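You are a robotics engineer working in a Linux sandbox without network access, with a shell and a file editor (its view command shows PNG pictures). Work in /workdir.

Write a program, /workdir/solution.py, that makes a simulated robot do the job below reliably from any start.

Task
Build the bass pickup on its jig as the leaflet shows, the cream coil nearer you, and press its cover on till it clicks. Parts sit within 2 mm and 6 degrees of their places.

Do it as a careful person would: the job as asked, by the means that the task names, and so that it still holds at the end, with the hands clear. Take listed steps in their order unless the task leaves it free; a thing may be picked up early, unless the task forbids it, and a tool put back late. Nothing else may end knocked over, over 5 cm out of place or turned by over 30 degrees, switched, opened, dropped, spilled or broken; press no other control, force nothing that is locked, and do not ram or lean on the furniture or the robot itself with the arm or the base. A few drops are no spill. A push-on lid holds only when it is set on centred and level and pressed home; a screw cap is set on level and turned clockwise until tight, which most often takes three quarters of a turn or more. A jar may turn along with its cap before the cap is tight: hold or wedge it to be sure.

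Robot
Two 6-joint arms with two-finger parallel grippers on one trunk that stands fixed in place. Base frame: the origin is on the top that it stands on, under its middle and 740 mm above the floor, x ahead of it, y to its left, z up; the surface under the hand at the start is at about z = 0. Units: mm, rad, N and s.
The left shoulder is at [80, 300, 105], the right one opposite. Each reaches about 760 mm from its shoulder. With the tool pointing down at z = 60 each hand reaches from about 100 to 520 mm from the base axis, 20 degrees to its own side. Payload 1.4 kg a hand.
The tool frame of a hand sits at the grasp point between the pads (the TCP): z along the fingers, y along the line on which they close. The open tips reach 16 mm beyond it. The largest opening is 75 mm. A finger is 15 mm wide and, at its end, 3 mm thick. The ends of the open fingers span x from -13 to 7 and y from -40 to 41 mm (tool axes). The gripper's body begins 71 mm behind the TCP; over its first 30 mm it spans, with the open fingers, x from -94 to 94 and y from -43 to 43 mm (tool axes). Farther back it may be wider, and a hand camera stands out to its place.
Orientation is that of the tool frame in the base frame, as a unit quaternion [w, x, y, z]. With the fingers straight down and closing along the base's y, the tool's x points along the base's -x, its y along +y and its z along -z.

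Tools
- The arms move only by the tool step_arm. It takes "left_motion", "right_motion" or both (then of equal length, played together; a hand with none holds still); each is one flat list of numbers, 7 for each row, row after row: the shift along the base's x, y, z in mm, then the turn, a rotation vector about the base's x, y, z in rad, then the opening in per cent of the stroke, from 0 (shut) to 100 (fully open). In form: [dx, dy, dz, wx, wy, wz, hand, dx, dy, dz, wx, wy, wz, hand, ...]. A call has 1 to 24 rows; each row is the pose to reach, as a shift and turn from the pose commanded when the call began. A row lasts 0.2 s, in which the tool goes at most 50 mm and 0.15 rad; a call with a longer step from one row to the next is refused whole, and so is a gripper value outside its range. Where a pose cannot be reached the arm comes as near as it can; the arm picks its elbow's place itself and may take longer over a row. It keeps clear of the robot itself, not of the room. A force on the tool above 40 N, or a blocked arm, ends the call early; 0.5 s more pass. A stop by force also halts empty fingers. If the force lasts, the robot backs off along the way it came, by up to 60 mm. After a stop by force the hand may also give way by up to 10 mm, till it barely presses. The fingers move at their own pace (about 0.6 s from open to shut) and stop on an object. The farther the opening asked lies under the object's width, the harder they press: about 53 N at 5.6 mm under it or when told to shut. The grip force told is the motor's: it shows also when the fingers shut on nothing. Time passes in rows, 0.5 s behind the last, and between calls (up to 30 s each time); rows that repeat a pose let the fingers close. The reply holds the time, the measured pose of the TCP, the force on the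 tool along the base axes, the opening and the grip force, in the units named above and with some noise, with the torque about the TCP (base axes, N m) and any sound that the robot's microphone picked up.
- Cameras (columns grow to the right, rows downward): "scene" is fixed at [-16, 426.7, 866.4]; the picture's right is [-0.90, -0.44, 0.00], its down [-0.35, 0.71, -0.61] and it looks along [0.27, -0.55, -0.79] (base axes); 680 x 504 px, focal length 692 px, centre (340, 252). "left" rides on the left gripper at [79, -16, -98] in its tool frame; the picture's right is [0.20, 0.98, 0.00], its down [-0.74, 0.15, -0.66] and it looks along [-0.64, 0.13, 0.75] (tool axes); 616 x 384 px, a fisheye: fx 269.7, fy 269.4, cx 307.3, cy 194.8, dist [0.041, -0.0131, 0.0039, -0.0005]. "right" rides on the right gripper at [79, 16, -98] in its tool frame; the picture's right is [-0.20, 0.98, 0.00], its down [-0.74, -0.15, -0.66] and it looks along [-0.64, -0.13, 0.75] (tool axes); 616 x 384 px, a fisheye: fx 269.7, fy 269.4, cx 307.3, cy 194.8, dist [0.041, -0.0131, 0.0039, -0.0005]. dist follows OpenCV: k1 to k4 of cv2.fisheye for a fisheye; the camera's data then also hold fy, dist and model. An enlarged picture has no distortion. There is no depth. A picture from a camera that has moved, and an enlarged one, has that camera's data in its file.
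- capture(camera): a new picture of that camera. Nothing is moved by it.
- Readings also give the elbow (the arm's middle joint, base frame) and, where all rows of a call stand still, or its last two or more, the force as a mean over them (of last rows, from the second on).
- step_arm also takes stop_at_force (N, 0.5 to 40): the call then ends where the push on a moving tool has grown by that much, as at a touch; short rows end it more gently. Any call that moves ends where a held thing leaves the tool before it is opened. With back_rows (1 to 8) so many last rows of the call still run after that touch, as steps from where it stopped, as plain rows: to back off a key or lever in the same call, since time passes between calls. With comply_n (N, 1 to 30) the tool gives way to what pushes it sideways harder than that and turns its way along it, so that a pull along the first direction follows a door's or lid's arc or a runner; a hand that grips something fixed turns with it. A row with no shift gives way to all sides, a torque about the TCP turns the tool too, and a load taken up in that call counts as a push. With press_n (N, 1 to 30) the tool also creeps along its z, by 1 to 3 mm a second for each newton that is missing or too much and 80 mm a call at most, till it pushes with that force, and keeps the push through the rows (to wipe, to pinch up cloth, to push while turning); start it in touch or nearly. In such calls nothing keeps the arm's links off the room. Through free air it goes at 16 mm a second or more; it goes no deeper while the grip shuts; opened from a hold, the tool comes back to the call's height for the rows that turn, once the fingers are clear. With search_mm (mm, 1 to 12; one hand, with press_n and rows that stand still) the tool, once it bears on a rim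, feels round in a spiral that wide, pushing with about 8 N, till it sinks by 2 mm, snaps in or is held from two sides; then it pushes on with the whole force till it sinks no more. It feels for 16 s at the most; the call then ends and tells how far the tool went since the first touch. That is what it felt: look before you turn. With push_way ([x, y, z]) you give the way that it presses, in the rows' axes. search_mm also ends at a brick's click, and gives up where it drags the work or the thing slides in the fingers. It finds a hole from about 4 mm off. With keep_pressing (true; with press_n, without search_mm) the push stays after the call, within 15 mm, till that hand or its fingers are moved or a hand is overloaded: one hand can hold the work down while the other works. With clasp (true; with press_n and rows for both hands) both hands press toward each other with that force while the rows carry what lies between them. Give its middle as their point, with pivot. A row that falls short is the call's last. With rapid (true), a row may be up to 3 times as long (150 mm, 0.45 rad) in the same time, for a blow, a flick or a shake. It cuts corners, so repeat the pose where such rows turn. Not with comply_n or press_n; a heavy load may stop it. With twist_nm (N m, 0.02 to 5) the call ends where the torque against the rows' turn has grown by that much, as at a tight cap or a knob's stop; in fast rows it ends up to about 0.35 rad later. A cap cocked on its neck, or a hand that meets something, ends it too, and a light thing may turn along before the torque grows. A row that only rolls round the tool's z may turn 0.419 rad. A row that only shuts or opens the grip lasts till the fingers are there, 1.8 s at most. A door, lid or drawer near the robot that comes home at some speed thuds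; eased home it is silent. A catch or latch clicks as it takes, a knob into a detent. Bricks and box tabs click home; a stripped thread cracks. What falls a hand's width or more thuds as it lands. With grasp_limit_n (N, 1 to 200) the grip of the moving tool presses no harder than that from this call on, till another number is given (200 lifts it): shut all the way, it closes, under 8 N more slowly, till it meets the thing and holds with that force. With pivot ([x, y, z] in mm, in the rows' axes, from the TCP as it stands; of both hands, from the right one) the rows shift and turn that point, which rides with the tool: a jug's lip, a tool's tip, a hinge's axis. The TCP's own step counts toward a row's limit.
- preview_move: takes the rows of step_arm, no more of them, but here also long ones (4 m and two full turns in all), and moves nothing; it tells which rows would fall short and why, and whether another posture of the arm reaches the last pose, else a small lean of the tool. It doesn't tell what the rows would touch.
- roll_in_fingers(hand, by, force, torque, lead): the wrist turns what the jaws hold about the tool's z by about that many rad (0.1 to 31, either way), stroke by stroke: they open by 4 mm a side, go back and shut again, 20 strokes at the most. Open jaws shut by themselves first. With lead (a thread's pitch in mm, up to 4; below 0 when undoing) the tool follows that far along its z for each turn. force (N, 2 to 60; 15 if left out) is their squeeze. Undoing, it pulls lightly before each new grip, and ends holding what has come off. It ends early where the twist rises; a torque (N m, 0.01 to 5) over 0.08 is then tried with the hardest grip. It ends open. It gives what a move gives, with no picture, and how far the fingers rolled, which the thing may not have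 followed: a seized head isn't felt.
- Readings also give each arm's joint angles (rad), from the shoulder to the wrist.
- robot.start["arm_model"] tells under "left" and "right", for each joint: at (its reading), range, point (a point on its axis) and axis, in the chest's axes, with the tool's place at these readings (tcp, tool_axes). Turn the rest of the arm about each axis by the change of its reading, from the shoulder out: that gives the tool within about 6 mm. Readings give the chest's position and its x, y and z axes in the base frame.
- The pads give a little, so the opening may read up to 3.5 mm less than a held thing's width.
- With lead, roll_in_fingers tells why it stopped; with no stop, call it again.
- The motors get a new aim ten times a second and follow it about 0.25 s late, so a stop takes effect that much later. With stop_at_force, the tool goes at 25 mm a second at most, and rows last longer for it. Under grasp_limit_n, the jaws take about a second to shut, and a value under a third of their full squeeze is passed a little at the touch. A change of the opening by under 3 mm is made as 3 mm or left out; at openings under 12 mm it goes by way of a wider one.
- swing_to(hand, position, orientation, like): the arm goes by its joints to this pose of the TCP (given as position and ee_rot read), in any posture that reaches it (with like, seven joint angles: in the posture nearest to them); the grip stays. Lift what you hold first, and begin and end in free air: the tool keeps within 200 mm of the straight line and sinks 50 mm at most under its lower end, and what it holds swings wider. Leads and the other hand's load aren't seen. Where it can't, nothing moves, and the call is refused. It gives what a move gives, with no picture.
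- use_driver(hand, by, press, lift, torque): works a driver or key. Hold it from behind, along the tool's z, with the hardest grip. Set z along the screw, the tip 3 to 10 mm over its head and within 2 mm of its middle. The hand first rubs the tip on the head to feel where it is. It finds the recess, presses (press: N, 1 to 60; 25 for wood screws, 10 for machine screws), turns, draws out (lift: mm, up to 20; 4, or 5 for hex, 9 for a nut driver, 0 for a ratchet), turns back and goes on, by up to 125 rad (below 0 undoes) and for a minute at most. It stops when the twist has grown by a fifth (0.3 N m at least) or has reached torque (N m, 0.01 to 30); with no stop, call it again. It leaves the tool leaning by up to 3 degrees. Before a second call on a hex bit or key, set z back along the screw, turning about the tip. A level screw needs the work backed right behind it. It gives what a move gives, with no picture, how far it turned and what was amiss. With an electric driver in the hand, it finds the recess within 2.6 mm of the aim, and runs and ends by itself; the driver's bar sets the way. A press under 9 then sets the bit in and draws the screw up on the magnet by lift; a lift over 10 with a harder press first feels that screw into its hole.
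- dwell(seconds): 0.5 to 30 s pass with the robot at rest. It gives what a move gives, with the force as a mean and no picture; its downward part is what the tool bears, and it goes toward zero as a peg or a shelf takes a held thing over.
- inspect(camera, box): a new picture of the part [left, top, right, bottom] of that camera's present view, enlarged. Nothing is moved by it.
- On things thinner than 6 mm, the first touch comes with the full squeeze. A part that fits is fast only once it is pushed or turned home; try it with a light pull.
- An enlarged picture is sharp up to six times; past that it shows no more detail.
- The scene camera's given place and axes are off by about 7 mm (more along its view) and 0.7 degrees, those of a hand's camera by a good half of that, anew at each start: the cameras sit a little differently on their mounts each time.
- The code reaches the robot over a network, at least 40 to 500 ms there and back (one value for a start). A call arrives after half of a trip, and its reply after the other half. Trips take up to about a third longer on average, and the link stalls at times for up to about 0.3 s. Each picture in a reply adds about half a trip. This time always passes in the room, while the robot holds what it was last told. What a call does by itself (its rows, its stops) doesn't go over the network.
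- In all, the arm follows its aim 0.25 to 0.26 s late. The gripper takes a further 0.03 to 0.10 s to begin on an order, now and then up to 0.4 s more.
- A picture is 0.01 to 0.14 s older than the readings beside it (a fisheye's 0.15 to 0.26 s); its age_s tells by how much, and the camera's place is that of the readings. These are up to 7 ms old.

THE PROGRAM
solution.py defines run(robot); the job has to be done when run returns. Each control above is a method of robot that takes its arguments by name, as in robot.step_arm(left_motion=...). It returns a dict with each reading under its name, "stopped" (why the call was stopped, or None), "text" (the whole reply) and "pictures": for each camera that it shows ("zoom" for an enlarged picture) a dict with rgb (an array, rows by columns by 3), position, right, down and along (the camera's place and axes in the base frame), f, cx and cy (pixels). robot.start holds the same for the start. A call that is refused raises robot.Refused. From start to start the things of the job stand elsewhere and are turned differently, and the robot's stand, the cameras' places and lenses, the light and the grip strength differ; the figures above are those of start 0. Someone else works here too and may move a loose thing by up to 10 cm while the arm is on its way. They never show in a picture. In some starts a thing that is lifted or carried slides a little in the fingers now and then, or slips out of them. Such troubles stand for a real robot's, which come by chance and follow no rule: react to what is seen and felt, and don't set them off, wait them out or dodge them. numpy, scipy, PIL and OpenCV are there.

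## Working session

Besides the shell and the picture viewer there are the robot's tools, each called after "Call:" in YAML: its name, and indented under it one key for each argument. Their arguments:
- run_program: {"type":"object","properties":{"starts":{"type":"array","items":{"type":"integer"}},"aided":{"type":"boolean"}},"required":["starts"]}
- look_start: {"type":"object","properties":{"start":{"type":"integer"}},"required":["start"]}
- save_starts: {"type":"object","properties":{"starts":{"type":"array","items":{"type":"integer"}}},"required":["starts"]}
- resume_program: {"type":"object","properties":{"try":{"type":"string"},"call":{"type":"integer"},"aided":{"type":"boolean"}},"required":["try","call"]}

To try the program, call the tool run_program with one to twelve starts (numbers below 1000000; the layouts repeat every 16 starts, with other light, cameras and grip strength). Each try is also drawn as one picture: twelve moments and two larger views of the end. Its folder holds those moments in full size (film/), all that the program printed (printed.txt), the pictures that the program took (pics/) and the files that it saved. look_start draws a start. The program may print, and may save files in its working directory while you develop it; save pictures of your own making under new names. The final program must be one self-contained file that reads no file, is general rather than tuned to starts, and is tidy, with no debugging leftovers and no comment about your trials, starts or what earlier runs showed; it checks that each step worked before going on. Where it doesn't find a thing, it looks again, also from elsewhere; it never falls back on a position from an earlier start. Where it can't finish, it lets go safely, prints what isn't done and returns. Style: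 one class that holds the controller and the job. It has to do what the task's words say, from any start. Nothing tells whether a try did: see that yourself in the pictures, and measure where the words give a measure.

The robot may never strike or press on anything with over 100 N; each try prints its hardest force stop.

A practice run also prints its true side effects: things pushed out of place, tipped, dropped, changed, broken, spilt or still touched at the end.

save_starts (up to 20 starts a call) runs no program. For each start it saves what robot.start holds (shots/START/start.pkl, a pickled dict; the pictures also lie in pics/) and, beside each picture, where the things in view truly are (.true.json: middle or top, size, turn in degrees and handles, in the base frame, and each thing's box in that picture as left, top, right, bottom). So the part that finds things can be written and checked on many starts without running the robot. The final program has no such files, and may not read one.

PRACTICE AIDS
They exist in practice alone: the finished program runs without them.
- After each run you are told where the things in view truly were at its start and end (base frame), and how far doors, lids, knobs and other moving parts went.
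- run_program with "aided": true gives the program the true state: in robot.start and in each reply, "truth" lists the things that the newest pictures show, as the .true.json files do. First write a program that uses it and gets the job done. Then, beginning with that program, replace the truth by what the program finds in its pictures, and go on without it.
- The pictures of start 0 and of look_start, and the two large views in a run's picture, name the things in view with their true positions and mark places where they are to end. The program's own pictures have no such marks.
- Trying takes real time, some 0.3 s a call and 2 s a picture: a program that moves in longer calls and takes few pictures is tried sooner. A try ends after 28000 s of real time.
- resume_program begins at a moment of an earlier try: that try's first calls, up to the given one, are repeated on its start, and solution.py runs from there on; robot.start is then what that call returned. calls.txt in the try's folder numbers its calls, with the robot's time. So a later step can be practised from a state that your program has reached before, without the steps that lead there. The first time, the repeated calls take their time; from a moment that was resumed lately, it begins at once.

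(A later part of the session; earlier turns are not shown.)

```bash
cd /workdir; cat dev/src/g_job.py
```

```text
    # -------------------------------------------------------------------- planning

    def awkwardness(self, hand, gap, part):
        """A cost for a hand that is near other things."""
        cloud = hand_cloud(gap)
        points = apply(shift(z=1.5) @ hand, cloud)
        near = [thing for thing in self.things if thing is not part
                and (thing.kind in ("bench", "mat") or norm(thing.pose[:2, 3] - hand[:2, 3]) < 240)]
        room = np.array([distances(thing, points) for thing in near] + [self.headroom(points)])
        room = (room + 0.07 * cloud[:, 2]).min(1)
        return (np.exp((1 - np.maximum(room, -2)) / 1.5) + 10 * np.maximum(-room, 0)).sum()

    def grasps(self, part):
        """The ways to take a part: its pose in the hand, and a cost."""
        kind = KINDS[part.kind]
        if part.kind != "pole":
            for tilt, along in product(TILTS, range(-27, 28, 9)):
                dip = 5.6 * abs(np.sin(np.radians(tilt)))
                yield inv(shift(along, 0, kind.grip + dip) @ turn(0, -tilt) @ DOWN), (along / kind.leeway) ** 2
        elif lean(part.pose) > 45:
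            for tilt in (48, 55, 62, 70):
                yield lying_grasp(tilt), 0
        else:
            for tilt, roll in [(tilt, 0) for tilt in TILTS] + list(product((0, -12), (-18, 18, -28, 28))):
                yield inv(shift(z=kind.grip) @ turn(0, -tilt, roll) @ DOWN), abs(roll) / 2

    def alike(self, kind, pose):
        """The poses in which a part looks the same."""
        if kind == "pole" and lean(pose) > 45:
            level = shift(*apply(pose, (0, 0, 12))) @ turn(np.degrees(np.arctan2(pose[1, 2], pose[0, 2])))
            return [level @ turn(yaw, 90) @ turn(spin) @ shift(z=-12) for yaw in (0, 180) for spin in (0, 180)]
        return [pose @ turn(yaw) for yaw in range(0, 360, 15 if kind == "pole" else 180)]

    def best_reachable(self, options, rise):
        """The cheapest of (cost, hand pose, ...) that the arm reaches, and from above."""
        for option in sorted(options, key=lambda option: option[0]):
            hand = option[1]
            if self.within_reach(hand) and self.within_reach(shift(z=rise) @ hand, 0.02):
                return option
        return None

    def hover(self, hand):
        """The pose in free air from which the hand goes down to this one, if the arm reaches both."""
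        if self.within_reach(hand, 0.035) and self.within_reach(shift(z=12) @ hand, 0.015):
            return self.raised(hand, max(CRUISE - hand[2, 3], 20))
        return None

    def plan_release(self, part, grasp, seat):
        """A cost, the hand's pose with the part seated, that pose of the part, and the height to let go at."""
        kind, options = KINDS[part.kind], []
        gap = max(kind.width + 6, 12.5)
        fingers = hand_cloud(gap)
        for pose in self.alike(part.kind, seat):
            hand = pose @ inv(grasp)
            if self.within_reach(hand):
                lifts = np.arange(0, kind.drop + 0.01, kind.drop / 12)
                points = apply(hand, fingers) + lifts[:, None, None] * [0, 0, 1]
                free = self.clearance(points, part).min(1) > -0.05
                lift = lifts[free.argmax()] if free.any() else kind.drop
                cost = self.awkwardness(shift(z=lift) @ hand, gap, part) + steepness(hand) + lift / 3
                options.append((cost, hand, pose, lift))
        return self.best_reachable(options, kind.lead + 12)

    def ranked_picks(self, part, seat, grasps=None):
        """Yields the ways to take a part, and to bring it to its seat if one is given, the cheapest first."""
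        picks, ready, releases = [], [], {}
        for grasp, cost in grasps or self.grasps(part):
            for pose, spare in product(self.alike(part.kind, part.pose), (16, 8, 5)):
                hand = pose @ inv(grasp)
                repeats = sum(same_place(hand, old) for old in self.tried)
                picks.append(Record(cost=cost + steepness(hand) + 4 * repeats + 16 / spare - 1,
                                    hand=hand, gap=min(span(part, grasp) + spare, 75), grasp=grasp))
        for pick in sorted(picks, key=lambda pick: pick.cost):
            while ready and ready[0].cost <= pick.cost:
                yield ready.pop(0)
            pick.over = self.hover(pick.hand) if lean(pick.hand) > 120 else None
            if pick.over is not None:
                if id(pick.grasp) not in releases:
                    releases[id(pick.grasp)] = (0,) if seat is None else self.plan_release(part, pick.grasp, seat)
                if releases[id(pick.grasp)]:
                    pick.lift = releases[id(pick.grasp)][-1]  #D
                    pick.cost += self.awkwardness(pick.hand, pick.gap, part) + releases[id(pick.grasp)][0]
                    ready = sorted(ready + [pick], key=lambda other: other.cost)
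        yield from ready

    def plan_pick(self, part, seat, grasps):
        """The best way to take a part that the robot permits, also a little nearer to its body."""
        refused = []
        for pick in self.ranked_picks(part, seat, grasps):
            if pick.cost > 150 or len(refused) > 25:
                break
            if any(same_place(pick.hand, hand, 2) for hand in refused):
                continue
            inward = min([body.pose[:2, 3] - pick.hand[:2, 3] for body in self.body], key=norm)
            last = (self.as_read(pick.hand), self.as_read(shift(*5 * inward / norm(inward), -2) @ pick.hand))
            if not self.near_body(last) or self.permits(self.ways(pick.over)[0] + last):
                self.note("plan", pick.cost, 180 - lean(pick.hand), heading(pick.hand @ DOWN), pick.gap, pick.lift, len(refused))  #D
                part.pose = pick.hand @ pick.grasp
                return pick
            refused.append(pick.hand)
        raise self.Setback(f"no grasp of the {part.kind} is within reach")

    def free_spot(self, part, attitude, grasps):
        """A pose in this attitude on the open bench, at which these grasps of a part are easy."""
        places = self.grid(20).reshape(-1, 3)
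        others = [thing for thing in self.things if thing is not part and thing.kind != "bench"]
        room = np.min([distances(thing, places + [0, 0, 3]) for thing in others] + [self.inland(places) - 10], axis=0)
        costs = np.maximum(60 - room, 0) / 5 + np.abs(norm(places - self.shoulder[:3, 3], axis=1) - 250) / 40
        options = []
        for k, yaw in product(np.argsort(costs)[:10], range(0, 360, 30)):
            pose = shift(*places[k]) @ turn(yaw) @ attitude
            hands = [(pose @ inv(grasp), min(span(part, grasp) + 16, 75)) for grasp in grasps]
            if all(self.hover(hand) is not None for hand, _ in hands):
                options.append((costs[k] + sum(self.awkwardness(hand, gap, part) for hand, gap in hands), pose))
        if not options:
            raise self.Setback(f"there is no free place to set the {part.kind} down")
        return min(options, key=lambda option: option[0])[1]
```

```bash
cd /workdir; cat dev/src/c_vision.py dev/src/d_arm.py
```

```text
# ------------------------------------------------------------------------------ vision

def make_view(picture):
    """A picture made ready for measuring; its camera is where the robot reads it."""
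    camera = frame(squared([picture["right"], picture["down"], picture["along"]]), picture["position"])
    return Record(rgb=cv2.GaussianBlur(picture["rgb"].astype(np.float32), (0, 0), 0.6), f=picture["f"],
                  centre=np.array([picture["cx"], picture["cy"]]) - 0.5, camera=camera,
                  mask=np.zeros(picture["rgb"].shape[:2], np.uint8))


def project(view, points):
    """Pixels of points that are given in the camera's frame."""
    return view.f * points[..., :2] / np.maximum(points[..., 2:], 1) + view.centre


def pixels(view, points):
    return project(view, apply(inv(view.camera), points))


def on_plane(view, pixel, z):
    ray = np.r_[(pixel - view.centre) / view.f, 1] @ view.camera[:3, :3].T
    return view.camera[:3, 3] + ray * (z - view.camera[2, 3]) / min(ray[2], -0.05)


def masked(view, bodies, margin=3):
    """The view's mask with the outlines of these convex bodies added."""
    mask = view.mask.copy()
    for body in bodies:
        hull = cv2.convexHull(np.rint(np.clip(pixels(view, body), -3000, 3000)).astype(np.int32))
        cv2.fillConvexPoly(mask, hull, 1)
        cv2.polylines(mask, [hull], True, 1, 2 * margin)
    return mask


def in_sight(mask, u):
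    size = np.array(mask.shape[::-1])
    cell = np.clip(np.rint(u), 0, size - 1).astype(int)
    return ((u > 3) & (u < size - 4)).all(-1) & (mask[cell[..., 1], cell[..., 0]] == 0)


def visible_edges(view, pose, edges, mask):
    """The model's points that the camera sees: rows, camera coordinates, pixels, image normals."""
    seen = inv(view.camera) @ pose
    X = apply(seen, edges[:, :3])
    u = project(view, X)
    along = project(view, X + 0.05 * edges[:, 3:6] @ seen[:3, :3].T) - u
    along /= norm(along, axis=1, keepdims=True) + 1e-12
    eye = inv(seen)[:3, 3] - edges[:, :3]
    facing = (eye * edges[:, 6:9]).sum(1) / norm(eye, axis=1)
    ok = in_sight(mask, u) & ((edges[:, 9] == TOP) | (facing > 0.15))
    return edges[ok], X[ok], u[ok], np.c_[along[:, 1], -along[:, 0]][ok]


def nearest_edges(view, u, normals, reach):
    """How far along its normal each pixel lies from the likeliest edge, and a weight for it."""
    steps = np.arange(-np.ceil(2.5 * reach + 2), np.ceil(2.5 * reach + 2) + 0.01, 0.5)
    along = np.c_[-normals[:, 1], normals[:, 0]]
    profile = 0
    for side in (-1.5, 0, 1.5):
        xy = (u[:, None] + side * along[:, None] + steps[None, :, None] * normals[:, None]).astype(np.float32)
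        profile = profile + cv2.remap(view.rgb, xy[..., 0], xy[..., 1], cv2.INTER_CUBIC,
                                      borderMode=cv2.BORDER_REPLICATE) / 3
    slope = norm(profile[:, 2:] - profile[:, :-2], axis=2)
    contrast = slope[:, 1:-1] * 8 / np.sqrt(np.maximum(profile[:, 2:-2].mean(2), 0) + 6)
    peak = (slope[:, 1:-1] >= slope[:, :-2]) & (slope[:, 1:-1] > slope[:, 2:]) & (contrast > 2)
    steps = steps[2:-2]
    score = peak * np.sqrt(np.minimum(contrast, 25)) * np.exp(-0.5 * (steps / (1.3 * reach)) ** 2)
    best, rows = score.argmax(1), np.arange(len(u))
    a, b, c = (slope[rows, best + k] for k in range(3))
    gap = steps[best] + 0.25 * np.clip((a - c) / np.minimum(a - 2 * b + c, -1e-6), -1, 1)
    return gap, peak[rows, best] * contrast[rows, best] / (contrast[rows, best] + 4)


def fit_edges(view, pose, edges, sigma, mask=None, reach=4, mean=None):
    """Moves a model onto the picture's edges, held near `mean` by the deviations `sigma`.

    The result tells the pose, the share of the visible model that lies on edges, the number of
    visible points, and the information that the picture gave about the pose.
    """
    mask = view.mask if mask is None else mask
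    mean = pose if mean is None else mean
    prior = np.diag(1 / sigma ** 2)
    for scale in [s for s in (12, 9, 6, 4, 3, 2, 1.5, 1, 1, 0.8) if s <= reach]:
        model, X, u, normals = visible_edges(view, pose, edges, mask)
        if len(u) < 8:
            return Record(pose=pose, share=0.0, count=0, information=prior * 0)
        gap, weight = nearest_edges(view, u, normals, scale)
        pull = np.c_[normals, -(normals * X[:, :2]).sum(1) / X[:, 2]] * view.f / X[:, 2:]
        pull = pull @ view.camera[:3, :3].T @ pose[:3, :3]
        J = np.c_[pull, np.cross(model[:, :3], pull)]
        home, step = offset(pose, mean), np.zeros(6)
        for _ in range(4):
            w = weight / (1 + ((gap - J @ step) / (0.6 * scale)) ** 2) ** 2 / scale ** 2
            information = (J.T * w) @ J
            step = np.linalg.solve(information + prior, (J.T * w) @ gap + prior @ home)
        pose = nudge(pose, step)
    share = np.average((weight > 0) & (np.abs(gap - J @ step) < 1), weights=1 - 0.75 * model[:, 9])
    return Record(pose=pose, share=share, count=len(u), information=information)


def directions(rgb, blur):
    """Edge directions as complex numbers of twice the normal's angle; strong edges reach 1."""
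    tone = np.sqrt(rgb + 6) * 16
    detail = cv2.GaussianBlur(tone, (0, 0), 0.7) - 0.9 * cv2.GaussianBlur(tone, (0, 0), 2.5)
    slope = (cv2.Sobel(detail, -1, 1, 0) + 1j * cv2.Sobel(detail, -1, 0, 1)) / 8
    field = (slope ** 2).sum(2)
    field /= np.abs(field) + 4
    return cv2.GaussianBlur(field.real.copy(), (0, 0), blur) + 1j * cv2.GaussianBlur(field.imag.copy(), (0, 0), blur)


def slide_onto(view, pose, edges, mask, radius, scales=(1,)):
    """The pose, moved across the line of sight by up to `radius` pixels, that best meets edges."""
    field = directions(view.rgb, 1.5) * (mask == 0)
    grid = np.arange(-radius, radius + 1, 2)
    moves = np.array(list(product(grid, grid)))
    eye, options = view.camera[:3, 3], []
    for scale in scales:
        near = frame(pose[:3, :3], eye + (pose[:3, 3] - eye) / scale)
        _, _, u, normals = visible_edges(view, near, edges, mask)
        if len(u) < 8:
            continue
        cells = np.clip(np.rint(u).astype(int) + moves[:, None], 0, np.array(mask.shape[::-1]) - 1)
        score = (field[cells[..., 1], cells[..., 0]] @ (normals[:, 0] - 1j * normals[:, 1]) ** 2).real / len(u)
        depth = apply(inv(view.camera), near[:3, 3])[2]
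        options.append((score.max(), shift(*view.camera[:3, :2] @ moves[score.argmax()] * depth / view.f) @ near))
    return max(options, key=lambda option: option[0])[1] if options else pose


def fit_around(view, pose, edges, sigma, reach):
    """Fits a model where it is expected and, if that leaves doubt, a little way around."""
    fit = fit_edges(view, pose, edges, sigma, reach=reach)
    if fit.share < 0.8:
        other = fit_edges(view, slide_onto(view, pose, edges, view.mask, 30), edges, sigma, reach=3)
        fit = other if other.share > fit.share + 0.05 else fit
    return fit


def plan_view(view, z, size=480):
    """The view as a map of the level z at 1 mm a pixel: its corner, its tones, where it is valid."""
    ahead = on_plane(view, view.centre - [0, 0.2 * view.f], z)
    corner = np.r_[ahead[:2] - size / 2, z]
    grid = np.stack(np.meshgrid(np.arange(size), np.arange(size), [0]), -1)[:, :, 0] + corner
    u = pixels(view, grid).astype(np.float32)
    density = view.f / norm(ahead - view.camera[:3, 3])
    rgb = cv2.GaussianBlur(view.rgb, (0, 0), 0.4 * density) if density > 1.6 else view.rgb
    plan = cv2.remap(rgb, u[..., 0], u[..., 1], cv2.INTER_LINEAR, borderMode=cv2.BORDER_REPLICATE)
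    return corner, plan, in_sight(view.mask, u)


def match_outline(view, edges, z, count, scales, likely=lambda rgb: 1):
    """The best level poses, with their scores, of a part whose top edges lie near the level z.

    `likely` tells from the colours where its middle can be.
    """
    top = edges[edges[:, 9] == TOP]
    corner, plan, valid = plan_view(view, z)
    spectrum = fft.fft2(directions(plan, 1.6) * valid)
    best, choice = np.zeros(valid.shape), np.zeros(valid.shape, int)
    trials = list(product(range(0, 180, 5), scales))
    for k, (yaw, scale) in enumerate(trials):
        spin = np.exp(1j * np.radians(yaw))
        points = (top[:, 0] + 1j * top[:, 1]) * spin * scale
        stencil = np.zeros(valid.shape, np.complex64)
        np.add.at(stencil, (np.rint(points.imag).astype(int), np.rint(points.real).astype(int)),
                  ((top[:, 6] + 1j * top[:, 7]) * spin) ** 2 / len(top))
        score = fft.ifft2(spectrum * fft.fft2(stencil).conj()).real
        choice[score > best] = k
        best = np.maximum(best, score)
    best *= likely(plan)
    found, eye = [], view.camera[:3, 3]
    for _ in range(count):
        row, column = np.unravel_index(best.argmax(), best.shape)
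        yaw, scale = trials[choice[row, column]]
        middle = eye + (corner + [column, row, 0] - eye) / scale
        found.append((best[row, column], shift(*middle) @ turn(yaw) @ shift(z=-np.median(top[:, 2]))))
        cv2.circle(best, (int(column), int(row)), 14, 0, -1)
    return found


def weight_of(information, floor):
    """A matrix that whitens a pose's misfit, which is never trusted beyond the deviations `floor`."""
    variance = np.linalg.inv(information + np.eye(6) * 1e-3) + np.diag(floor ** 2)
    return np.linalg.cholesky(np.linalg.inv(variance)).T


def colour_at(view, points):
    """The middle colour of the points that are in sight."""
    u = pixels(view, points)
    cells = np.rint(u[in_sight(view.mask, u)]).astype(int)
    return np.median(view.rgb[cells[:, 1], cells[:, 0]], axis=0) + 1 if len(cells) else np.full(3, np.nan)


def overhead(views, grid, feature):
    """A feature of the colours at a grid of points, from the views that look down on them most steeply."""
    total, weight = np.zeros(grid.shape[:2]), np.full(grid.shape[:2], 1e-3)
    for view in views:
        X = apply(inv(view.camera), grid)
        u = project(view, X).astype(np.float32)
        seen = cv2.GaussianBlur(cv2.erode(in_sight(view.mask, u).astype(np.float32), np.ones((9, 9))), (0, 0), 2)
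        w = seen * ((view.camera[2, 3] - grid[..., 2]) / norm(X, axis=2)) ** 5
        total += w * cv2.remap(feature(view.rgb), u[..., 0], u[..., 1], cv2.INTER_LINEAR)
        weight += w
    return (total / weight).astype(np.float32), np.minimum(10 * weight, 1)


def stands_out(image, yaw, half):
    """How much brighter than all its sides a pole's end, or a stripe of this half length, is at each pixel."""
    x, y = np.meshgrid(np.arange(-22, 23), np.arange(-22, 23))
    along, across = x * np.cos(yaw) + y * np.sin(yaw), y * np.cos(yaw) - x * np.sin(yaw)
    beyond = np.abs(along) - half
    gap = np.hypot(np.maximum(beyond, 0), across)

    def mean(region):
        return cv2.filter2D(image, -1, (region / region.sum()).astype(np.float32))

    ends = beyond > np.abs(across)
    sides = (ends & (along > 0), ends & (along < 0), ~ends & (across >= 0), ~ends & (across <= 0))
    around = np.array([mean(side & (gap > 6.5) & (gap < 9.5)) for side in sides])
    inside = np.minimum(mean((gap < 3.2) & (along >= 0)), mean((gap < 3.2) & (along <= 0)))
    return inside - (around.max(0) + around.mean(0)) / 2


# ---------------------------------------------------------------------------- the robot

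DOWN = np.diag([-1.0, 1, -1, 1])
TIP = shift(z=16)
JOINTS = [0, 1, 3, 4, 5, 6]
WIDE, CLOSE, FINGERS = [130, 0, 486, 300], [170, 45, 446, 300], [180, 80, 436, 330]
TILTS = (0, 10, 18, 25, 32, 39, 45, -10, -20, -28)
CRUISE = 56
GIVE = 0.055
ON_ITS_SIDE = 4.55

# A fading shake of the joints that frees them from their friction and play.
SHAKE = np.outer([1, -0.8, 0.6, -0.45, 0.3, -0.2, 0.1, 0], [6, -6, 6, -10, 10, 12]) / 1000

# Radius and bearing from the shoulder, yaw and outward tilt of the tool, and its height.
SURVEY = ((290, -20, -75, 10, 170), (410, 0, 0, 10, 135), (425, 22, -45, 12, 125), (440, 42, -75, 10, 135),
          (370, 40, -75, 10, 170), (370, 62, -75, 0, 120), (400, 60, 75, 10, 150), (210, 30, 0, 0, 150),
          (170, 50, 45, 0, 135), (170, 85, -75, 10, 150), (210, -10, 0, 0, 150))


def lying_grasp(tilt, along=16):
    """A grasp of a lying pole with the fingers' end on the ground, `tilt` degrees off the pole's axis."""
    return inv(shift(5.6 * np.cos(np.radians(tilt)) - 4.4, 0, along) @ turn(0, tilt) @ DOWN)


class PickupBuilder:
    """Moves the right arm, keeps a map of the bench and builds the pickup."""

    class Setback(Exception):
        """A step went wrong in a way that may allow another attempt."""

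    def __init__(self, robot):
        self.robot = robot
        self.reading = robot.start
        model = robot.start["arm_model"]["right"]
        chest = np.array(robot.start["chest position"])
        self.zero, self.limits = np.array(model["at"])[JOINTS], np.array(model["range"])[JOINTS]
        self.pivots = np.array(model["point"])[JOINTS] + chest
        self.axes = np.array([axis / norm(axis) for axis in np.array(model["axis"])[JOINTS]])
        self.rest = frame(squared(model["tool_axes"]), model["tcp"] + chest) @ TIP
        self.shoulder = shift(*self.pivots[0, :2])
        self.errors = np.zeros(6)
        self.opening = 75.0
        self.held = None
        self.jig = None
        self.views = []
        self.wood = None
        self.tried = []
        self.clicked = False
        self.borders = []
        self.body = [new_thing("trunk", np.eye(4)), new_thing("shoulder", self.shoulder)]
        self.things = [new_thing("bench", shift(z=-50))] + self.body
        self.take_in(robot.start)
        self.mount = inv(self.hand) @ make_view(robot.start["pictures"]["right"]).camera

    # ------------------------------------------------------------------ kinematics

    def chain(self, q):
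        """The hand's pose, and the points and directions of the joints' axes."""
        M, pivots, axes = np.eye(4), [], []
        for pivot, axis, angle in zip(self.pivots, self.axes, q - self.zero):
            pivots.append(apply(M, pivot))
            axes.append(M[:3, :3] @ axis)
            R = expm(axis * angle)
            M = M @ frame(R, pivot - R @ pivot)
        return M @ self.rest, np.array(pivots), np.array(axes)

    def pose_at(self, q):
        return self.chain(q)[0]

    def solve(self, pose, q=None):
        """The joints that bring the hand to a pose, or nearest to it."""
        if q is None:
            out = pose[:2, 3] - self.shoulder[:2, 3]
            bearing = np.arctan2(out[1], out[0])
            yaw = (np.arctan2(-pose[0, 1], pose[1, 1]) - bearing + np.pi) % (2 * np.pi) - np.pi
            q = self.zero + np.r_[bearing * self.axes[0, 2], 0, 0, 0, 0, yaw * self.axes[5, 2]]
        for _ in range(25):
            M, pivots, axes = self.chain(q)
            miss = np.r_[pose[:3, 3] - M[:3, 3], 200 * logm(pose[:3, :3] @ M[:3, :3].T)]
            if np.abs(miss).max() < 0.002:
                break
            J = np.vstack([np.cross(axes, M[:3, 3] - pivots).T, 200 * axes.T])
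            step = np.linalg.solve(J.T @ J + np.eye(6), J.T @ miss)
            q = q + step * min(1, 0.4 / np.abs(step).max())
        return q

    def within_reach(self, pose, margin=0.05):
        q = self.solve(pose)
        M, pivots, _ = self.chain(q)
        slack = norm(np.diff(pivots[1:4], axis=0), axis=1).sum() - norm(pivots[3] - pivots[1])
        room = np.ptp(self.limits, axis=1) / 2 - np.abs(q - self.errors - self.limits.mean(1))
        return norm(offset(M, pose)) < 0.01 and slack > 160 * margin and room.min() > margin and room[5] > 0.12

    def raised(self, hand, height):
        """A pose this much above another, drawn back toward the shoulder where the arm is too short."""
        inward = self.shoulder[:2, 3] - hand[:2, 3]
        poses = (shift(*slope * height * inward / norm(inward), height) @ hand for slope in (0, 0.3, 0.6, 1))
        return next((pose for pose in poses if self.within_reach(pose, 0.02)), None)

    # ---------------------------------------------------------------------- motion

    def take_in(self, reply):
        """Works out from a reply where the joints and the hand are."""
        self.reading = reply
        w, *xyz = reply["right_ee_rot"]
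        read = frame(Rotation.from_quat([*xyz, w]).as_matrix(), reply["right_position"]) @ TIP
        self.q = self.solve(read, np.array(reply["right_joint angles"])[JOINTS])
        self.hand = self.pose_at(self.q + self.errors)
        self.gap = reply["right_opening"]
        if self.held:
            self.held.pose = self.hand @ self.held.grasp

    def rows(self, start, poses):
        """Poses of the hand as the rows of a call that begins at `start`."""
        start, *poses = [pose @ inv(TIP) for pose in [start] + poses]
        return np.concatenate([np.r_[pose[:3, 3] - start[:3, 3], logm(pose[:3, :3] @ start[:3, :3].T), self.opening / 0.75]
                               for pose in poses]).tolist()

    def play(self, poses, **options):
        """Runs through poses as the arm reads them; tells whether nothing stopped it."""
        poses = [self.pose_at(self.q)] + poses
        for k in range(0, len(poses) - 1, 24):
            self.take_in(self.robot.step_arm(right_motion=self.rows(poses[k], poses[k + 1:k + 25]), **options))
            self.clicked |= any(sound in self.reading["text"] for sound in ("snap", "click"))
            self.odd(options)  #D
            self.check_grip()
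            if self.reading["stopped"] or "out of reach" in self.reading["text"]:
                return False
        return True

    def check_grip(self):
        part = self.held
        if part and (self.gap < span(part, part.grasp) - 4.2 or "left the tool" in self.reading["text"]):
            self.held = None
            self.forget(part)
            raise self.Setback(f"the {part.kind} slipped out of the fingers")

    def as_read(self, pose):
        return self.solve(pose) - self.errors

    def glide(self, pose, pace=25, shake=False, **options):
        """Moves the hand along a straight line, `pace` mm to a row."""
        q = self.as_read(pose)
        start = self.pose_at(self.q)
        way = offset(start, self.pose_at(q))
        count = int(max(norm(way[:3]) / pace, norm(way[3:]) / 0.1)) + 1
        poses = [nudge(start, way * k / count) for k in range(1, count + 1)]
        if shake:
            poses += [self.pose_at(q + row) for row in SHAKE]
        return self.play(poses + poses[-1:], **options)

    def bear_down(self, force, moves=(np.eye(4),) * 8):
        """Pushes down while the hand runs through these moves in its own frame."""
        start = self.hand
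        self.play([self.pose_at(self.as_read(start @ move)) for move in moves], press_n=force, push_way=[0, 0, -1])

    def touch_down(self, force=3):
        """Lets the hand sink till it bears on something; gives the level at which it just touches."""
        for _ in range(5):
            before = self.hand[2, 3]
            self.bear_down(force)
            if abs(self.hand[2, 3] - before) < 0.3:
                break
        self.note("  touch", _, self.hand[2, 3], self.reading["right_wrist_force"])  #D
        return self.hand[2, 3] + GIVE * self.reading["right_wrist_force"][2]

    def swing(self, *stations):
        """Moves through joint readings, all joints together."""
        poses = []
        for a, b in zip((self.q,) + stations, stations):
            fine = [self.pose_at(q) for q in np.linspace(a, b, 13)]
            ways = [offset(A, B) for A, B in zip(fine, fine[1:])]
            count = int(12 * max(max(norm(way[:3]) / 38, norm(way[3:]) / 0.13) for way in ways)) + 1
            poses += [self.pose_at(q) for q in np.linspace(a, b, count + 1)[1:]]
        return self.play(poses + poses[-1:])

    def rise(self):
        """Lifts the hand, and what it holds, above everything on the bench."""
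        missing = CRUISE - apply(self.hand, self.cloud())[:, 2].min()
        if missing > 4:
            heights = [h for h in np.linspace(missing, 0, 6)[:-1] if self.within_reach(shift(z=h) @ self.hand, 0.015)]
            height = max(heights, default=missing / 5)
            self.glide(shift(z=height) @ self.hand, 14)
            rest = self.raised(self.hand, missing - height) if missing - height > 4 else None
            if rest is not None:
                self.glide(rest, 14)

    def sweep(self, stations):
        """Joint readings along a way from the present ones, and the hand's points at each."""
        path = np.vstack([np.linspace(a, b, 8)[1:] for a, b in zip((self.q,) + stations, stations)])
        cloud = self.cloud()[::3]
        return path, np.array([apply(self.pose_at(q + self.errors), cloud) for q in path])

    def ways(self, pose):
        """The ways in which the joints can go to a pose, the one that keeps clearest of things first."""
        goal, groups, ways = self.as_read(pose), np.array([0, 1, 1, 1, 1, 2]), []
        higher = [self.raised(end, 70) for end in (self.hand, pose)]
        ends = [(self.q, goal, 0)]
        if all(end is not None for end in higher):
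            ends.append((*map(self.as_read, higher), 8))
        for (a, b, detour), first in product(ends, list(product((False, True), repeat=3))[:-1]):
            stations = (self.q, a, np.where(np.array(first)[groups], b, a), b, goal)
            stations = tuple(q for before, q in zip(stations, stations[1:]) if norm(q - before) > 0) or (goal,)
            points = self.sweep(stations)[1]
            lack = np.maximum(15 - np.minimum(self.clearance(points, self.held), self.headroom(points)).min(1), 0)
            ways.append((lack.max() + lack.mean() + detour + 4 * any(first), stations))
        return [stations for _, stations in sorted(ways, key=lambda way: way[0])]

    def near_body(self, path):
        points = np.array([apply(self.pose_at(q + self.errors), hand_cloud(75)) for q in path])
        return min(distances(thing, points).min() for thing in self.body) < 35

    def permits(self, stations):
        """Whether the robot would go this way; it is asked where the hand comes near its body."""
        path = self.sweep(stations)[0]
        if not self.near_body(path):
            return True
        rows = self.rows(self.pose_at(self.q), [self.pose_at(q) for q in path[::-1][::len(path) // 24 + 1][::-1]])
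        verdict = self.robot.preview_move(right_motion=rows)["text"]
        self.note("preview", verdict[:170])  #D
        return "short" not in verdict

    def travel(self, pose):
        """Goes to a pose in free air."""
        self.rise()
        ways = self.ways(pose)
        way = next((way for way in ways if self.permits(way)), ways[0])
        if not self.swing(*way):
            self.swing(way[-1])
        if norm(self.hand[:3, 3] - pose[:3, 3]) > 35:
            raise self.Setback("the hand did not get where it was sent")

    def set_opening(self, width, **options):
        self.opening = float(np.clip(width, 0, 75))
        self.play([self.pose_at(self.q)] * 2, **options)

    def park_left_arm(self):
        way = np.r_[np.subtract([280, 430, 150], self.reading["left_position"]), 0, 0, 0.5]
        rows = [np.r_[way * k / 6, 100] for k in range(1, 7)]
        self.take_in(self.robot.step_arm(left_motion=np.concatenate(rows).tolist()))

    # --------------------------------------------------------------------- the map

    def cloud(self):
        """Points of the hand and of what it holds."""
        points = hand_cloud(self.gap)
        if self.held:
            x, y, z = KINDS[self.held.kind].blocks[0][3:6]
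            points = np.vstack([np.repeat(apply(self.held.grasp, corners(x, y, 0, 2 * z)), 3, axis=0), points])
        return points

    def clearance(self, points, but=None):
        """How far each point lies from the nearest thing other than `but`."""
        return np.min([distances(thing, points) for thing in self.things if thing is not but], axis=0)

    def inland(self, points):
        """How far inside the bench's borders points lie."""
        return np.min([1000 + 0 * points[..., 0]] + [distance - points @ normal for normal, distance in self.borders], axis=0)

    def headroom(self, points):
        """How far points lie from what may stand beyond the borders: a leaning leaflet or a row of bottles."""
        z = points[..., 2]
        return self.inland(points) + np.minimum(0.6 * z, 28 + 3 * np.maximum(z - 105, 0))

    def parts(self, kind, built=False):
        return [thing for thing in self.things if thing.kind == kind and thing.built == built]

    def forget(self, part):
        self.things = [thing for thing in self.things if thing is not part]
```

```bash
cd /workdir; cat dev/src/e_see.py dev/src/f_find.py
```

```text
    # ---------------------------------------------------------------------- seeing

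    def look(self, box=WIDE):
        view = make_view(self.robot.inspect(camera="right", box=box)["pictures"]["zoom"])
        view.q, view.gap = self.q, self.gap
        self.set_camera(view)
        self.seen(view)  #D
        return view

    def set_camera(self, view):
        """Gives a view its camera's pose, and masks the hand out of it."""
        hand = self.pose_at(view.q + self.errors)
        view.camera, view.mask = hand @ self.mount, np.zeros_like(view.mask)
        view.mask = masked(view, [apply(hand, body) for body in hand_bodies(view.gap)])

    def open_edges(self, view, part):
        """The edges of a part that no other thing hides in a view."""
        eye = view.camera[:3, 3]
        edges = pole_edges(apply(inv(part.pose), eye)) if part.kind == "pole" else KINDS[part.kind].edges
        for thing in self.things:
            if thing is not part and norm(thing.pose[:2, 3] - part.pose[:2, 3]) < 220 and thing.kind != "bench":
                edges = edges[~hidden_by(thing, eye, apply(part.pose, edges[:, :3]))]
        return edges

    def fit(self, view, part, sigma, reach=4, moved=np.eye(4)):
        fit = fit_edges(view, part.pose @ moved, self.open_edges(view, part), sigma, reach=reach)
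        self.fitted(view, part, fit)  #D
        return fit

    def locate(self, part, views, sigma, reach, least=0.5):
        """Refines a part's pose from the views that show `least` of it; tells how well each agrees."""
        fits = []
        for view in views:
            if in_sight(view.mask, pixels(view, apply(part.pose, KINDS[part.kind].edges[:, :3]))).mean() > least:
                fits.append(self.fit(view, part, sigma, reach))
        information, pull = np.diag(0.1 / sigma ** 2), np.zeros(6)
        for fit in fits:
            W = weight_of(4 * fit.information, spread(0.3, 0.3, 0.2, 0.2)) * (fit.share / max(f.share + 1e-6 for f in fits)) ** 4
            information, pull = information + W.T @ W, pull + W.T @ W @ offset(part.pose, fit.pose)
        part.pose = nudge(part.pose, np.linalg.solve(information, pull))
        return [fit.share for fit in fits if fit.count > 20]

    def survey(self, aside=0):
        """Takes pictures of the whole bench, from places that lie `aside` degrees off the usual ones."""
        self.rise()
        self.set_opening(0)
        self.views = []
        for radius, bearing, yaw, tilt, z in SURVEY:
            self.travel(self.shoulder @ turn(bearing - aside) @ shift(radius - aside, 0, z) @ turn(0, -tilt) @ turn(yaw) @ DOWN)
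            self.views.append(self.look())

    def find_jig(self):
        edges, options = KINDS["jig"].edges, []
        for view in self.views:
            for score, pose in match_outline(view, edges, JIG, 1, (0.95, 1.02)):
                fit = fit_edges(view, pose, edges, spread(10, 10, 4, 5), reach=9)
                if fit.share > 0.8 and fit.count > 90:
                    options.append((score * fit.share * fit.count, fit.pose))
        if not options:
            raise self.Setback("the jig was not found")
        pose = max(options, key=lambda option: option[0])[1]
        self.jig = new_thing("jig", shift(*pose[:2, 3]) @ turn(heading(pose) % 180 - 180))

    def see_fingers(self):
        """Where the camera sees the fingers: their pose in its frame and a weight, for each opening."""
        mount, sights = self.mount, []
        for width in (75, 15, 0):
            self.set_opening(width)
            view = self.look(FINGERS)
            view.camera, view.mask = mount, np.zeros_like(view.mask)
            edges = finger_edges(self.gap if width else -2.22)
            pose = np.eye(4) if sights else slide_onto(view, np.eye(4), edges, view.mask, 60, np.arange(0.88, 1.13, 0.02))
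            fit = fit_edges(view, pose, edges, spread(4, 4, 0.4, 0.4), reach=3 if sights else 6)
            self.note("fingers", fit.share)  #D
            mount = inv(fit.pose) @ mount
            sights.append((inv(mount), weight_of(4 * fit.information, spread(0.03, 0.03, 0.05, 0.05))))
        return sights

    def calibrate(self):
        """Finds the joints' errors, the camera's place on the hand and the jig's pose together."""
        views, edges = list(self.views), KINDS["jig"].edges
        jig, mount = self.jig.pose, self.mount
        for out, z, yaw, pitch, roll in ((25, 80, -45, 0, 0), (25, 65, 0, 0, 0), (10, 65, 45, -15, 0),
                                         (15, 65, 90, 0, 0), (15, 65, 130, 0, -10), (-45, 62, 20, 0, 0)):
            pose = shift(*jig[:2, 3], z) @ turn(yaw) @ shift(out) @ turn(0, pitch, roll) @ DOWN
            if self.within_reach(pose):
                self.travel(pose)
                views.append(self.look())
        fingers = self.see_fingers()

        def model(x):
            return np.r_[0, x[:5]], nudge(mount, x[5:11]), nudge(jig, [*x[11:13], 0, 0, 0, x[13]])

        def misfit(x):
            errors, camera, pose = model(x)
            return np.concatenate([W @ offset(self.pose_at(q + errors) @ camera @ seen, pose) for q, seen, W in sights]
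                                  + [W @ offset(camera @ seen, np.eye(4)) for seen, W in fingers]
                                  + [x[:5] / np.radians([0.4, 1, 1.3, 1.3, 3]), x[5:8] / 5, x[8:11] / 0.006])

        x = np.zeros(14)
        for rough in (True, False):
            sights = []
            for view in views:
                pose = self.jig.pose
                if len(visible_edges(view, pose, edges, view.mask)[0]) > 100:
                    pose = slide_onto(view, pose, edges, view.mask, 44, (0.95, 1, 1.05)) if rough else pose
                    fit = fit_edges(view, pose, edges, spread(10, 10, 4, 5), reach=9 if rough else 3)
                    if fit.share > 0.8:
                        sights.append((view.q, inv(view.camera) @ fit.pose,
                                       weight_of(fit.information, spread(0.6, 0.4, 0.15, 0.15))))
            if len(sights) < 4:
                raise self.Setback("the jig showed in too few pictures to calibrate the arm")
            x = least_squares(misfit, x, x_scale="jac", loss="soft_l1").x
            self.errors, self.mount, self.jig.pose = model(x)
            for view in views:
                self.set_camera(view)
        self.note("cal", len(sights), np.degrees(x[:5]), x[5:8], self.jig.pose[:2, 3], np.std(misfit(x)))  #D
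        self.wood = np.nanmedian([colour_at(view, apply(self.jig.pose, KINDS["jig"].face)) for view in views], axis=0)
        self.jig.built = True
        self.things.append(self.jig)
        self.take_in(self.reading)

    def sight_build(self, view):
        """The move that takes the jig and the parts built on it to where a view shows them."""
        hand = shift(*(view.camera @ inv(self.mount))[:3, 3])
        group = [thing for thing in self.things if thing.built and thing.kind != "pole"]
        edges = np.vstack([carried(inv(hand) @ thing.pose, self.open_edges(view, thing)) for thing in group])
        fit = fit_around(view, hand, edges, spread(2, 0.8, 0.3, 0.4), 6)
        self.fitted(view, None, fit, edges)  #D
        if fit.share < 0.45:
            raise self.Setback("the jig does not show where it was")
        return fit.pose @ inv(hand)

    def sight_held(self, view):
        """Measures anew how the held part lies in the fingers, allowing that it has slid or tipped."""
        part, kind = self.held, KINDS[self.held.kind]
        steady = np.r_[0.4, 0.15, 0.2, np.radians([0.6, 0.3, 0.3])]
        options = [(0, self.fit(view, part, steady, 3))]
        if options[0][1].share < 0.92:
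            options += [(0.025 * abs(x), self.fit(view, part, steady * [3, 1, 1, 1, 1, 1], 3, shift(x)))
                        for x in (-3.2, -1.6, 1.6, 3.2)]
        if max(fit.share for _, fit in options) < 0.83:
            slides = product(np.arange(-4, min(kind.top - kind.grip, 13), 2), (0, -6, 6))
            moves = [shift(z=kind.grip - z) @ turn(0, pitch) @ shift(z=-kind.grip) for z, pitch in slides]
            options += [(0.2, self.fit(view, part, steady * [3, 1, 6, 1, 6, 1], 4, move)) for move in moves]
        fit = max(options, key=lambda option: option[1].share - option[0])[1]
        self.note("held", fit.share, offset(part.pose, fit.pose) * [1, 1, 1, 57, 57, 57], [max([f.share for h, f in options if a <= h <= b], default=0) for a, b in ((0, 0), (.01, .1), (.11, 1))])  #D
        if fit.share < 0.4:
            raise self.Setback(f"the {part.kind} does not show in the fingers")
        part.pose, part.grasp = fit.pose, inv(self.hand) @ fit.pose

    # --------------------------------------------------------------------- finding

    def has_tint(self, kind, rgb):
        red, green, blue = np.moveaxis(rgb / self.wood + 1e-3, -1, 0)
        tint = np.stack([(red + green + blue) / 3, green / red, blue / green, red * blue / green ** 2], -1)
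        return ((tint > KINDS[kind].tint[0]) & (tint < KINDS[kind].tint[1])).all(-1)

    def search(self, kind, views, scales):
        """The places where the views show a loose part of this kind, the likeliest first."""
        model, hits, found = KINDS[kind], [], []
        may_lean = kind == "plate" or len(scales) > 3
        tilts = ((0, 0), (0, 12), (0, -12), (10, 0), (-10, 0)) if may_lean else ((0, 0),)
        sigma = spread(4, 6, 6 if may_lean else 2, 3)

        def likely(rgb):
            tinted = np.float32(self.has_tint(kind, cv2.GaussianBlur(rgb, (0, 0), 0.8)))
            return np.minimum(cv2.GaussianBlur(tinted, (0, 0), model.width / 4) / 0.4, 1)

        for view in views:
            peaks = [(score, pose) for score, pose in match_outline(view, model.edges, model.level, 20, scales, likely)
                     if score > 0.2 and self.has_tint(kind, colour_at(view, apply(pose, model.face)))
                     and self.inland(pose[:3, 3]) > -model.width / 2
                     and all(norm(pose[:2, 3] - other.pose[:2, 3]) > 15 for other in self.parts(kind, built=True))]
            for score, pose in peaks[:2 + 2 * model.count]:
                fits = [fit_edges(view, pose @ turn(0, *tilt), model.edges, sigma) for tilt in tilts]
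                fit = max(fits, key=lambda fit: fit.share)
                hits.append((np.sqrt(score) * fit.share ** 3, fit.pose))
        for rating, pose in sorted(hits, key=lambda hit: -hit[0])[:12]:
            part = new_thing(kind, pose)
            if rating > 0.1 and all(norm(pose[:2, 3] - other.pose[:2, 3]) > 8 for other in found):
                shares = self.locate(part, views, sigma / 2, 4)
                part.rating = rating * np.mean(shares + [0.6])
                middle = apply(part.pose, (0, 0, model.top / 2))
                if -3 < middle[2] < 60 and self.clearance(middle + [0, 0, 4]) > -1:
                    found.append(part)
        return sorted(found, key=lambda part: -part.rating)

    def grid(self, step):
        """Points of the bench's top within the arm's reach."""
        xs, ys = np.arange(-130, 520, step), np.arange(-190, 500, step)
        return apply(self.shoulder, np.stack(np.meshgrid(xs, ys, [0]), -1)[:, :, 0])

    def find_mat(self):
        grid = self.grid(2) + [0, 0, 8]
        green = overhead(self.views, grid, lambda rgb: np.float32(rgb[..., 1] > rgb[..., ::2].max(2) + 1))[0]
        x, y = np.meshgrid(np.arange(-210, 211, 2), np.arange(-210, 211, 2))
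        options = []
        for yaw in range(0, 360, 2):
            along, across = apply(turn(-yaw), np.stack([x, y, 0 * x], -1)).transpose(2, 0, 1)[:2]
            inside = np.maximum(np.abs(along) - 190, np.abs(across) - 62)
            rack = (np.abs(along - 128) < 62) & (np.abs(across - 15) < 39)
            score = cv2.filter2D(green, -1, np.float32((inside < 12) * np.where((inside < 0) & ~rack, 1, -1)),
                                 borderType=cv2.BORDER_CONSTANT)
            options.append((score.max(), yaw, grid.reshape(-1, 3)[score.argmax(), :2]))
        score, yaw, place = max(options, key=lambda option: option[0])
        self.note("mat", score, yaw, place)  #D
        if score > 3000:
            mat = new_thing("mat", shift(*place) @ turn(yaw))
            self.locate(mat, self.views, spread(3, 0.5, 0.1, 1), 6, 0.3)
            mat.pose = shift(*mat.pose[:2, 3]) @ turn(heading(mat.pose))
            self.things.append(mat)

    def find_poles(self, views, grid):
        """Grey discs and stripes on the bench or the mat, as poles with their ratings."""
        balance = np.float32([1, 0.77, 0.53] / self.wood)
        level = np.median([np.median((view.rgb * balance).mean(2)[view.mask == 0]) for view in views])

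        def steel(rgb):
            rgb = rgb * balance
            return np.sqrt(np.clip((1.5 * rgb.min(2) - 0.5 * rgb.max(2)) / level, 0, 2.2))

        floor = np.zeros(grid.shape[:2])
        for mat, z in product(self.parts("mat"), (8, 15)):
            floor[distances(mat, grid + [0, 0, z - 3]) < -2 * (z > 8)] = z
        yaws = range(0, 180, 15)
        standing, lying = (overhead(views, grid + (floor + z)[..., None] * [0, 0, 1], steel) for z in (24, 7))
        ratings = np.array([stands_out(standing[0], 0, 0) * standing[1]]
                           + [stands_out(lying[0], np.radians(yaw), 7.5) * lying[1] for yaw in yaws])
        best, poles = ratings.max(0), []
        while best.max() > 0.1:
            row, column = np.unravel_index(best.argmax(), best.shape)
            choice, pose = ratings[:, row, column].argmax(), shift(*grid[row, column, :2], floor[row, column])
            if choice:
                pose = pose @ shift(z=4.75) @ turn(yaws[choice - 1], 90) @ shift(z=-12)
            poles.append(new_thing("pole", pose))
            poles[-1].rating = best.max()
            cv2.circle(best, (int(column), int(row)), 20 if choice else 11, 0, -1)
        return [pole for pole in poles if self.on_open_ground(apply(pole.pose, (0, 0, 12)))]

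    def on_open_ground(self, point):
        others = [thing for thing in self.things if thing.kind not in ("bench", "mat", "pole")]
        return all(distances(thing, point[:2].tolist() + [thing.pose[2, 3] + 1]) > 3 for thing in others)

    def find_borders(self, grid):
        """Finds the straight lines at which the bench's wood ends, ahead and on the right."""
        balance = np.float32([1, 0.77, 0.53] / self.wood)
        colour, seen = overhead(self.views, grid, lambda rgb: 1 - (rgb * balance).min(2) / ((rgb * balance).max(2) + 1e-4))
        wood = np.clip(colour / 0.25, 0, 1)
        for mat in self.parts("mat"):
            wood[distances(mat, grid + [0, 0, 1]) < 6] = 1
        wood[seen < 0.5] = np.nan
        self.borders = []
        for outward, axis, step in ((0, 1, 3), (-90, 0, -3)):
            drop = np.nan_to_num(np.roll(wood, step, axis) - np.roll(wood, -step, axis))[4:-4, 4:-4].ravel()
            normals = [turn(yaw)[:3, 0] for yaw in np.arange(outward - 12, outward + 12)]
            beyond = np.maximum((grid[4:-4, 4:-4].reshape(-1, 3) - self.jig.pose[:3, 3]) @ np.transpose(normals), 0)
            lengths = np.array([np.bincount(cells, drop, 900)[100:900] for cells in beyond.T.astype(int)])
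            lengths = cv2.GaussianBlur(lengths, (7, 1), 0)
            if lengths.max() > 70:
                first = np.argmax(lengths.max(0) > 0.7 * lengths.max())
                k, distance = np.unravel_index(lengths[:, :first + 6].argmax(), (len(normals), first + 6))
                self.borders.append((normals[k], normals[k] @ self.jig.pose[:3, 3] + distance + 100))
                self.note("border", normals[k], self.borders[-1][1], lengths.max())  #D

    def find_parts(self, thorough=False):
        """Makes the map of the loose things anew from the survey's views."""
        self.things = [thing for thing in self.things if thing.built or thing.kind in ("bench", "trunk", "shoulder")]
        grid = self.grid(1)
        self.find_mat()
        self.find_borders(grid)
        for kind in ("plate", "cover", "black coil", "cream coil", "magnet", "spacer"):
            wanted = KINDS[kind].count - len(self.parts(kind, built=True))
            if wanted:
                scales = (0.96, 1, 1.05, 1.1, 1.16) if thorough else (0.98, 1.04) if kind == "plate" else (1,)
                found = self.search(kind, self.views, scales)
                self.note("found", kind, *[np.r_[p.pose[:3, 3], p.rating] for p in found[:wanted + 1]])  #D
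                self.things += found[:wanted]
        poles = [pole for pole in self.find_poles(self.views, grid)
                 if self.inland(apply(pole.pose, (0, 0, 12))) > (7 if lean(pole.pose) > 45 else -7)]
        self.note("poles", *["%d,%d,%d:%.2f" % (*apply(p.pose, (0, 0, 12)), p.rating) for p in poles[:12]])  #D
        self.things += poles[:11 - len(self.parts("pole", built=True))]

    def choose(self, kind):
        """The loose part of this kind to take next; the bench is searched again unless one is surely known."""
        for least, thorough in ((0.35, False), (0.25, True), (0, None)):
            parts = [part for part in self.parts(kind) if part.rating > least]
            if parts:
                return min(parts, key=lambda part: (part.misses, lean(part.pose) > 45, -part.rating))
            if thorough is not None:
                self.survey(12 * thorough)
                self.find_parts(thorough)
        raise self.Setback(f"no {kind} was found")

    def track_pole(self, view, pole, rough):
        """Fits a loose pole from many starts, as its chamfers and reflections offer false edges."""
        if rough and pole.pose[2, 3] < 25:
            middle = apply(pole.pose, (0, 0, 12))
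            grid = np.stack(np.meshgrid(np.arange(-45, 46), np.arange(-45, 46), [0]), -1)[:, :, 0] + middle * [1, 1, 0]
            near = [other for other in self.find_poles([view], grid) if norm(apply(other.pose, (0, 0, 12)) - middle) < 14]
            if not near:
                return Record(share=0)
            pole.pose = min(self.alike("pole", near[0].pose), key=lambda pose: norm(offset(pose, pole.pose)[3:]))
        if lean(pole.pose) < 45:
            sigma = spread(3, 0.3 if rough else 1.5, 0.1, 0.1)
        else:
            sigma = np.r_[0.3, 3, 3, np.radians([10, 0.1, 0.1])]
        edges = self.open_edges(view, pole)
        fits = [(fit_edges(view, shift(*view.camera[:3, :2] @ move) @ pole.pose, edges, sigma, reach=3, mean=pole.pose),
                 0.025 * norm(move)) for move in product(np.linspace(-3.2, 3.2, 5), np.linspace(-3.9, 3.9, 7))]
        return max(fits, key=lambda fit: fit[0].share - fit[1])[0]

    def track(self, part, rough):
        """Corrects a loose part's pose from a new picture; tells whether it lay about where it was expected."""
        view = self.look(WIDE if rough else CLOSE)
        if part.kind == "pole":
            before = part.pose
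            fit = self.track_pole(view, part, rough)
            if fit.share: self.fitted(view, part, fit)  #D
        else:
            before, sigma = part.pose, spread(4, 3, 3, 4) if rough else spread(2, 2, 1.5, 2)
            fit = fit_around(view, part.pose, self.open_edges(view, part), sigma, 9 if rough else 4)
            self.fitted(view, part, fit)  #D
            if fit.share < 0.85 and rough:
                self.forget(part)
                fits = [self.fit(view, other, sigma) for other in self.search(part.kind, [view], (0.96, 1, 1.05))[:2]]
                fit = max([fit] + [other for other in fits if other.share > fit.share + 0.08], key=lambda fit: fit.share)
                self.things.append(part)
        self.note("track", fit.share)  #D
        if part.kind == "pole" and not rough and (fit.share < 0.6 or fit.count < 20):
            return True
        if fit.share < (0.5 if part.kind == "pole" else 0.7):
            self.forget(part)
            raise self.Setback(f"the {part.kind} is not where it was seen")
        part.pose = fit.pose
        moved = offset(before, fit.pose)
        return norm(moved[:3]) < 8 and norm(moved[3:]) < (0.3 if part.kind == "pole" else 0.07)
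```

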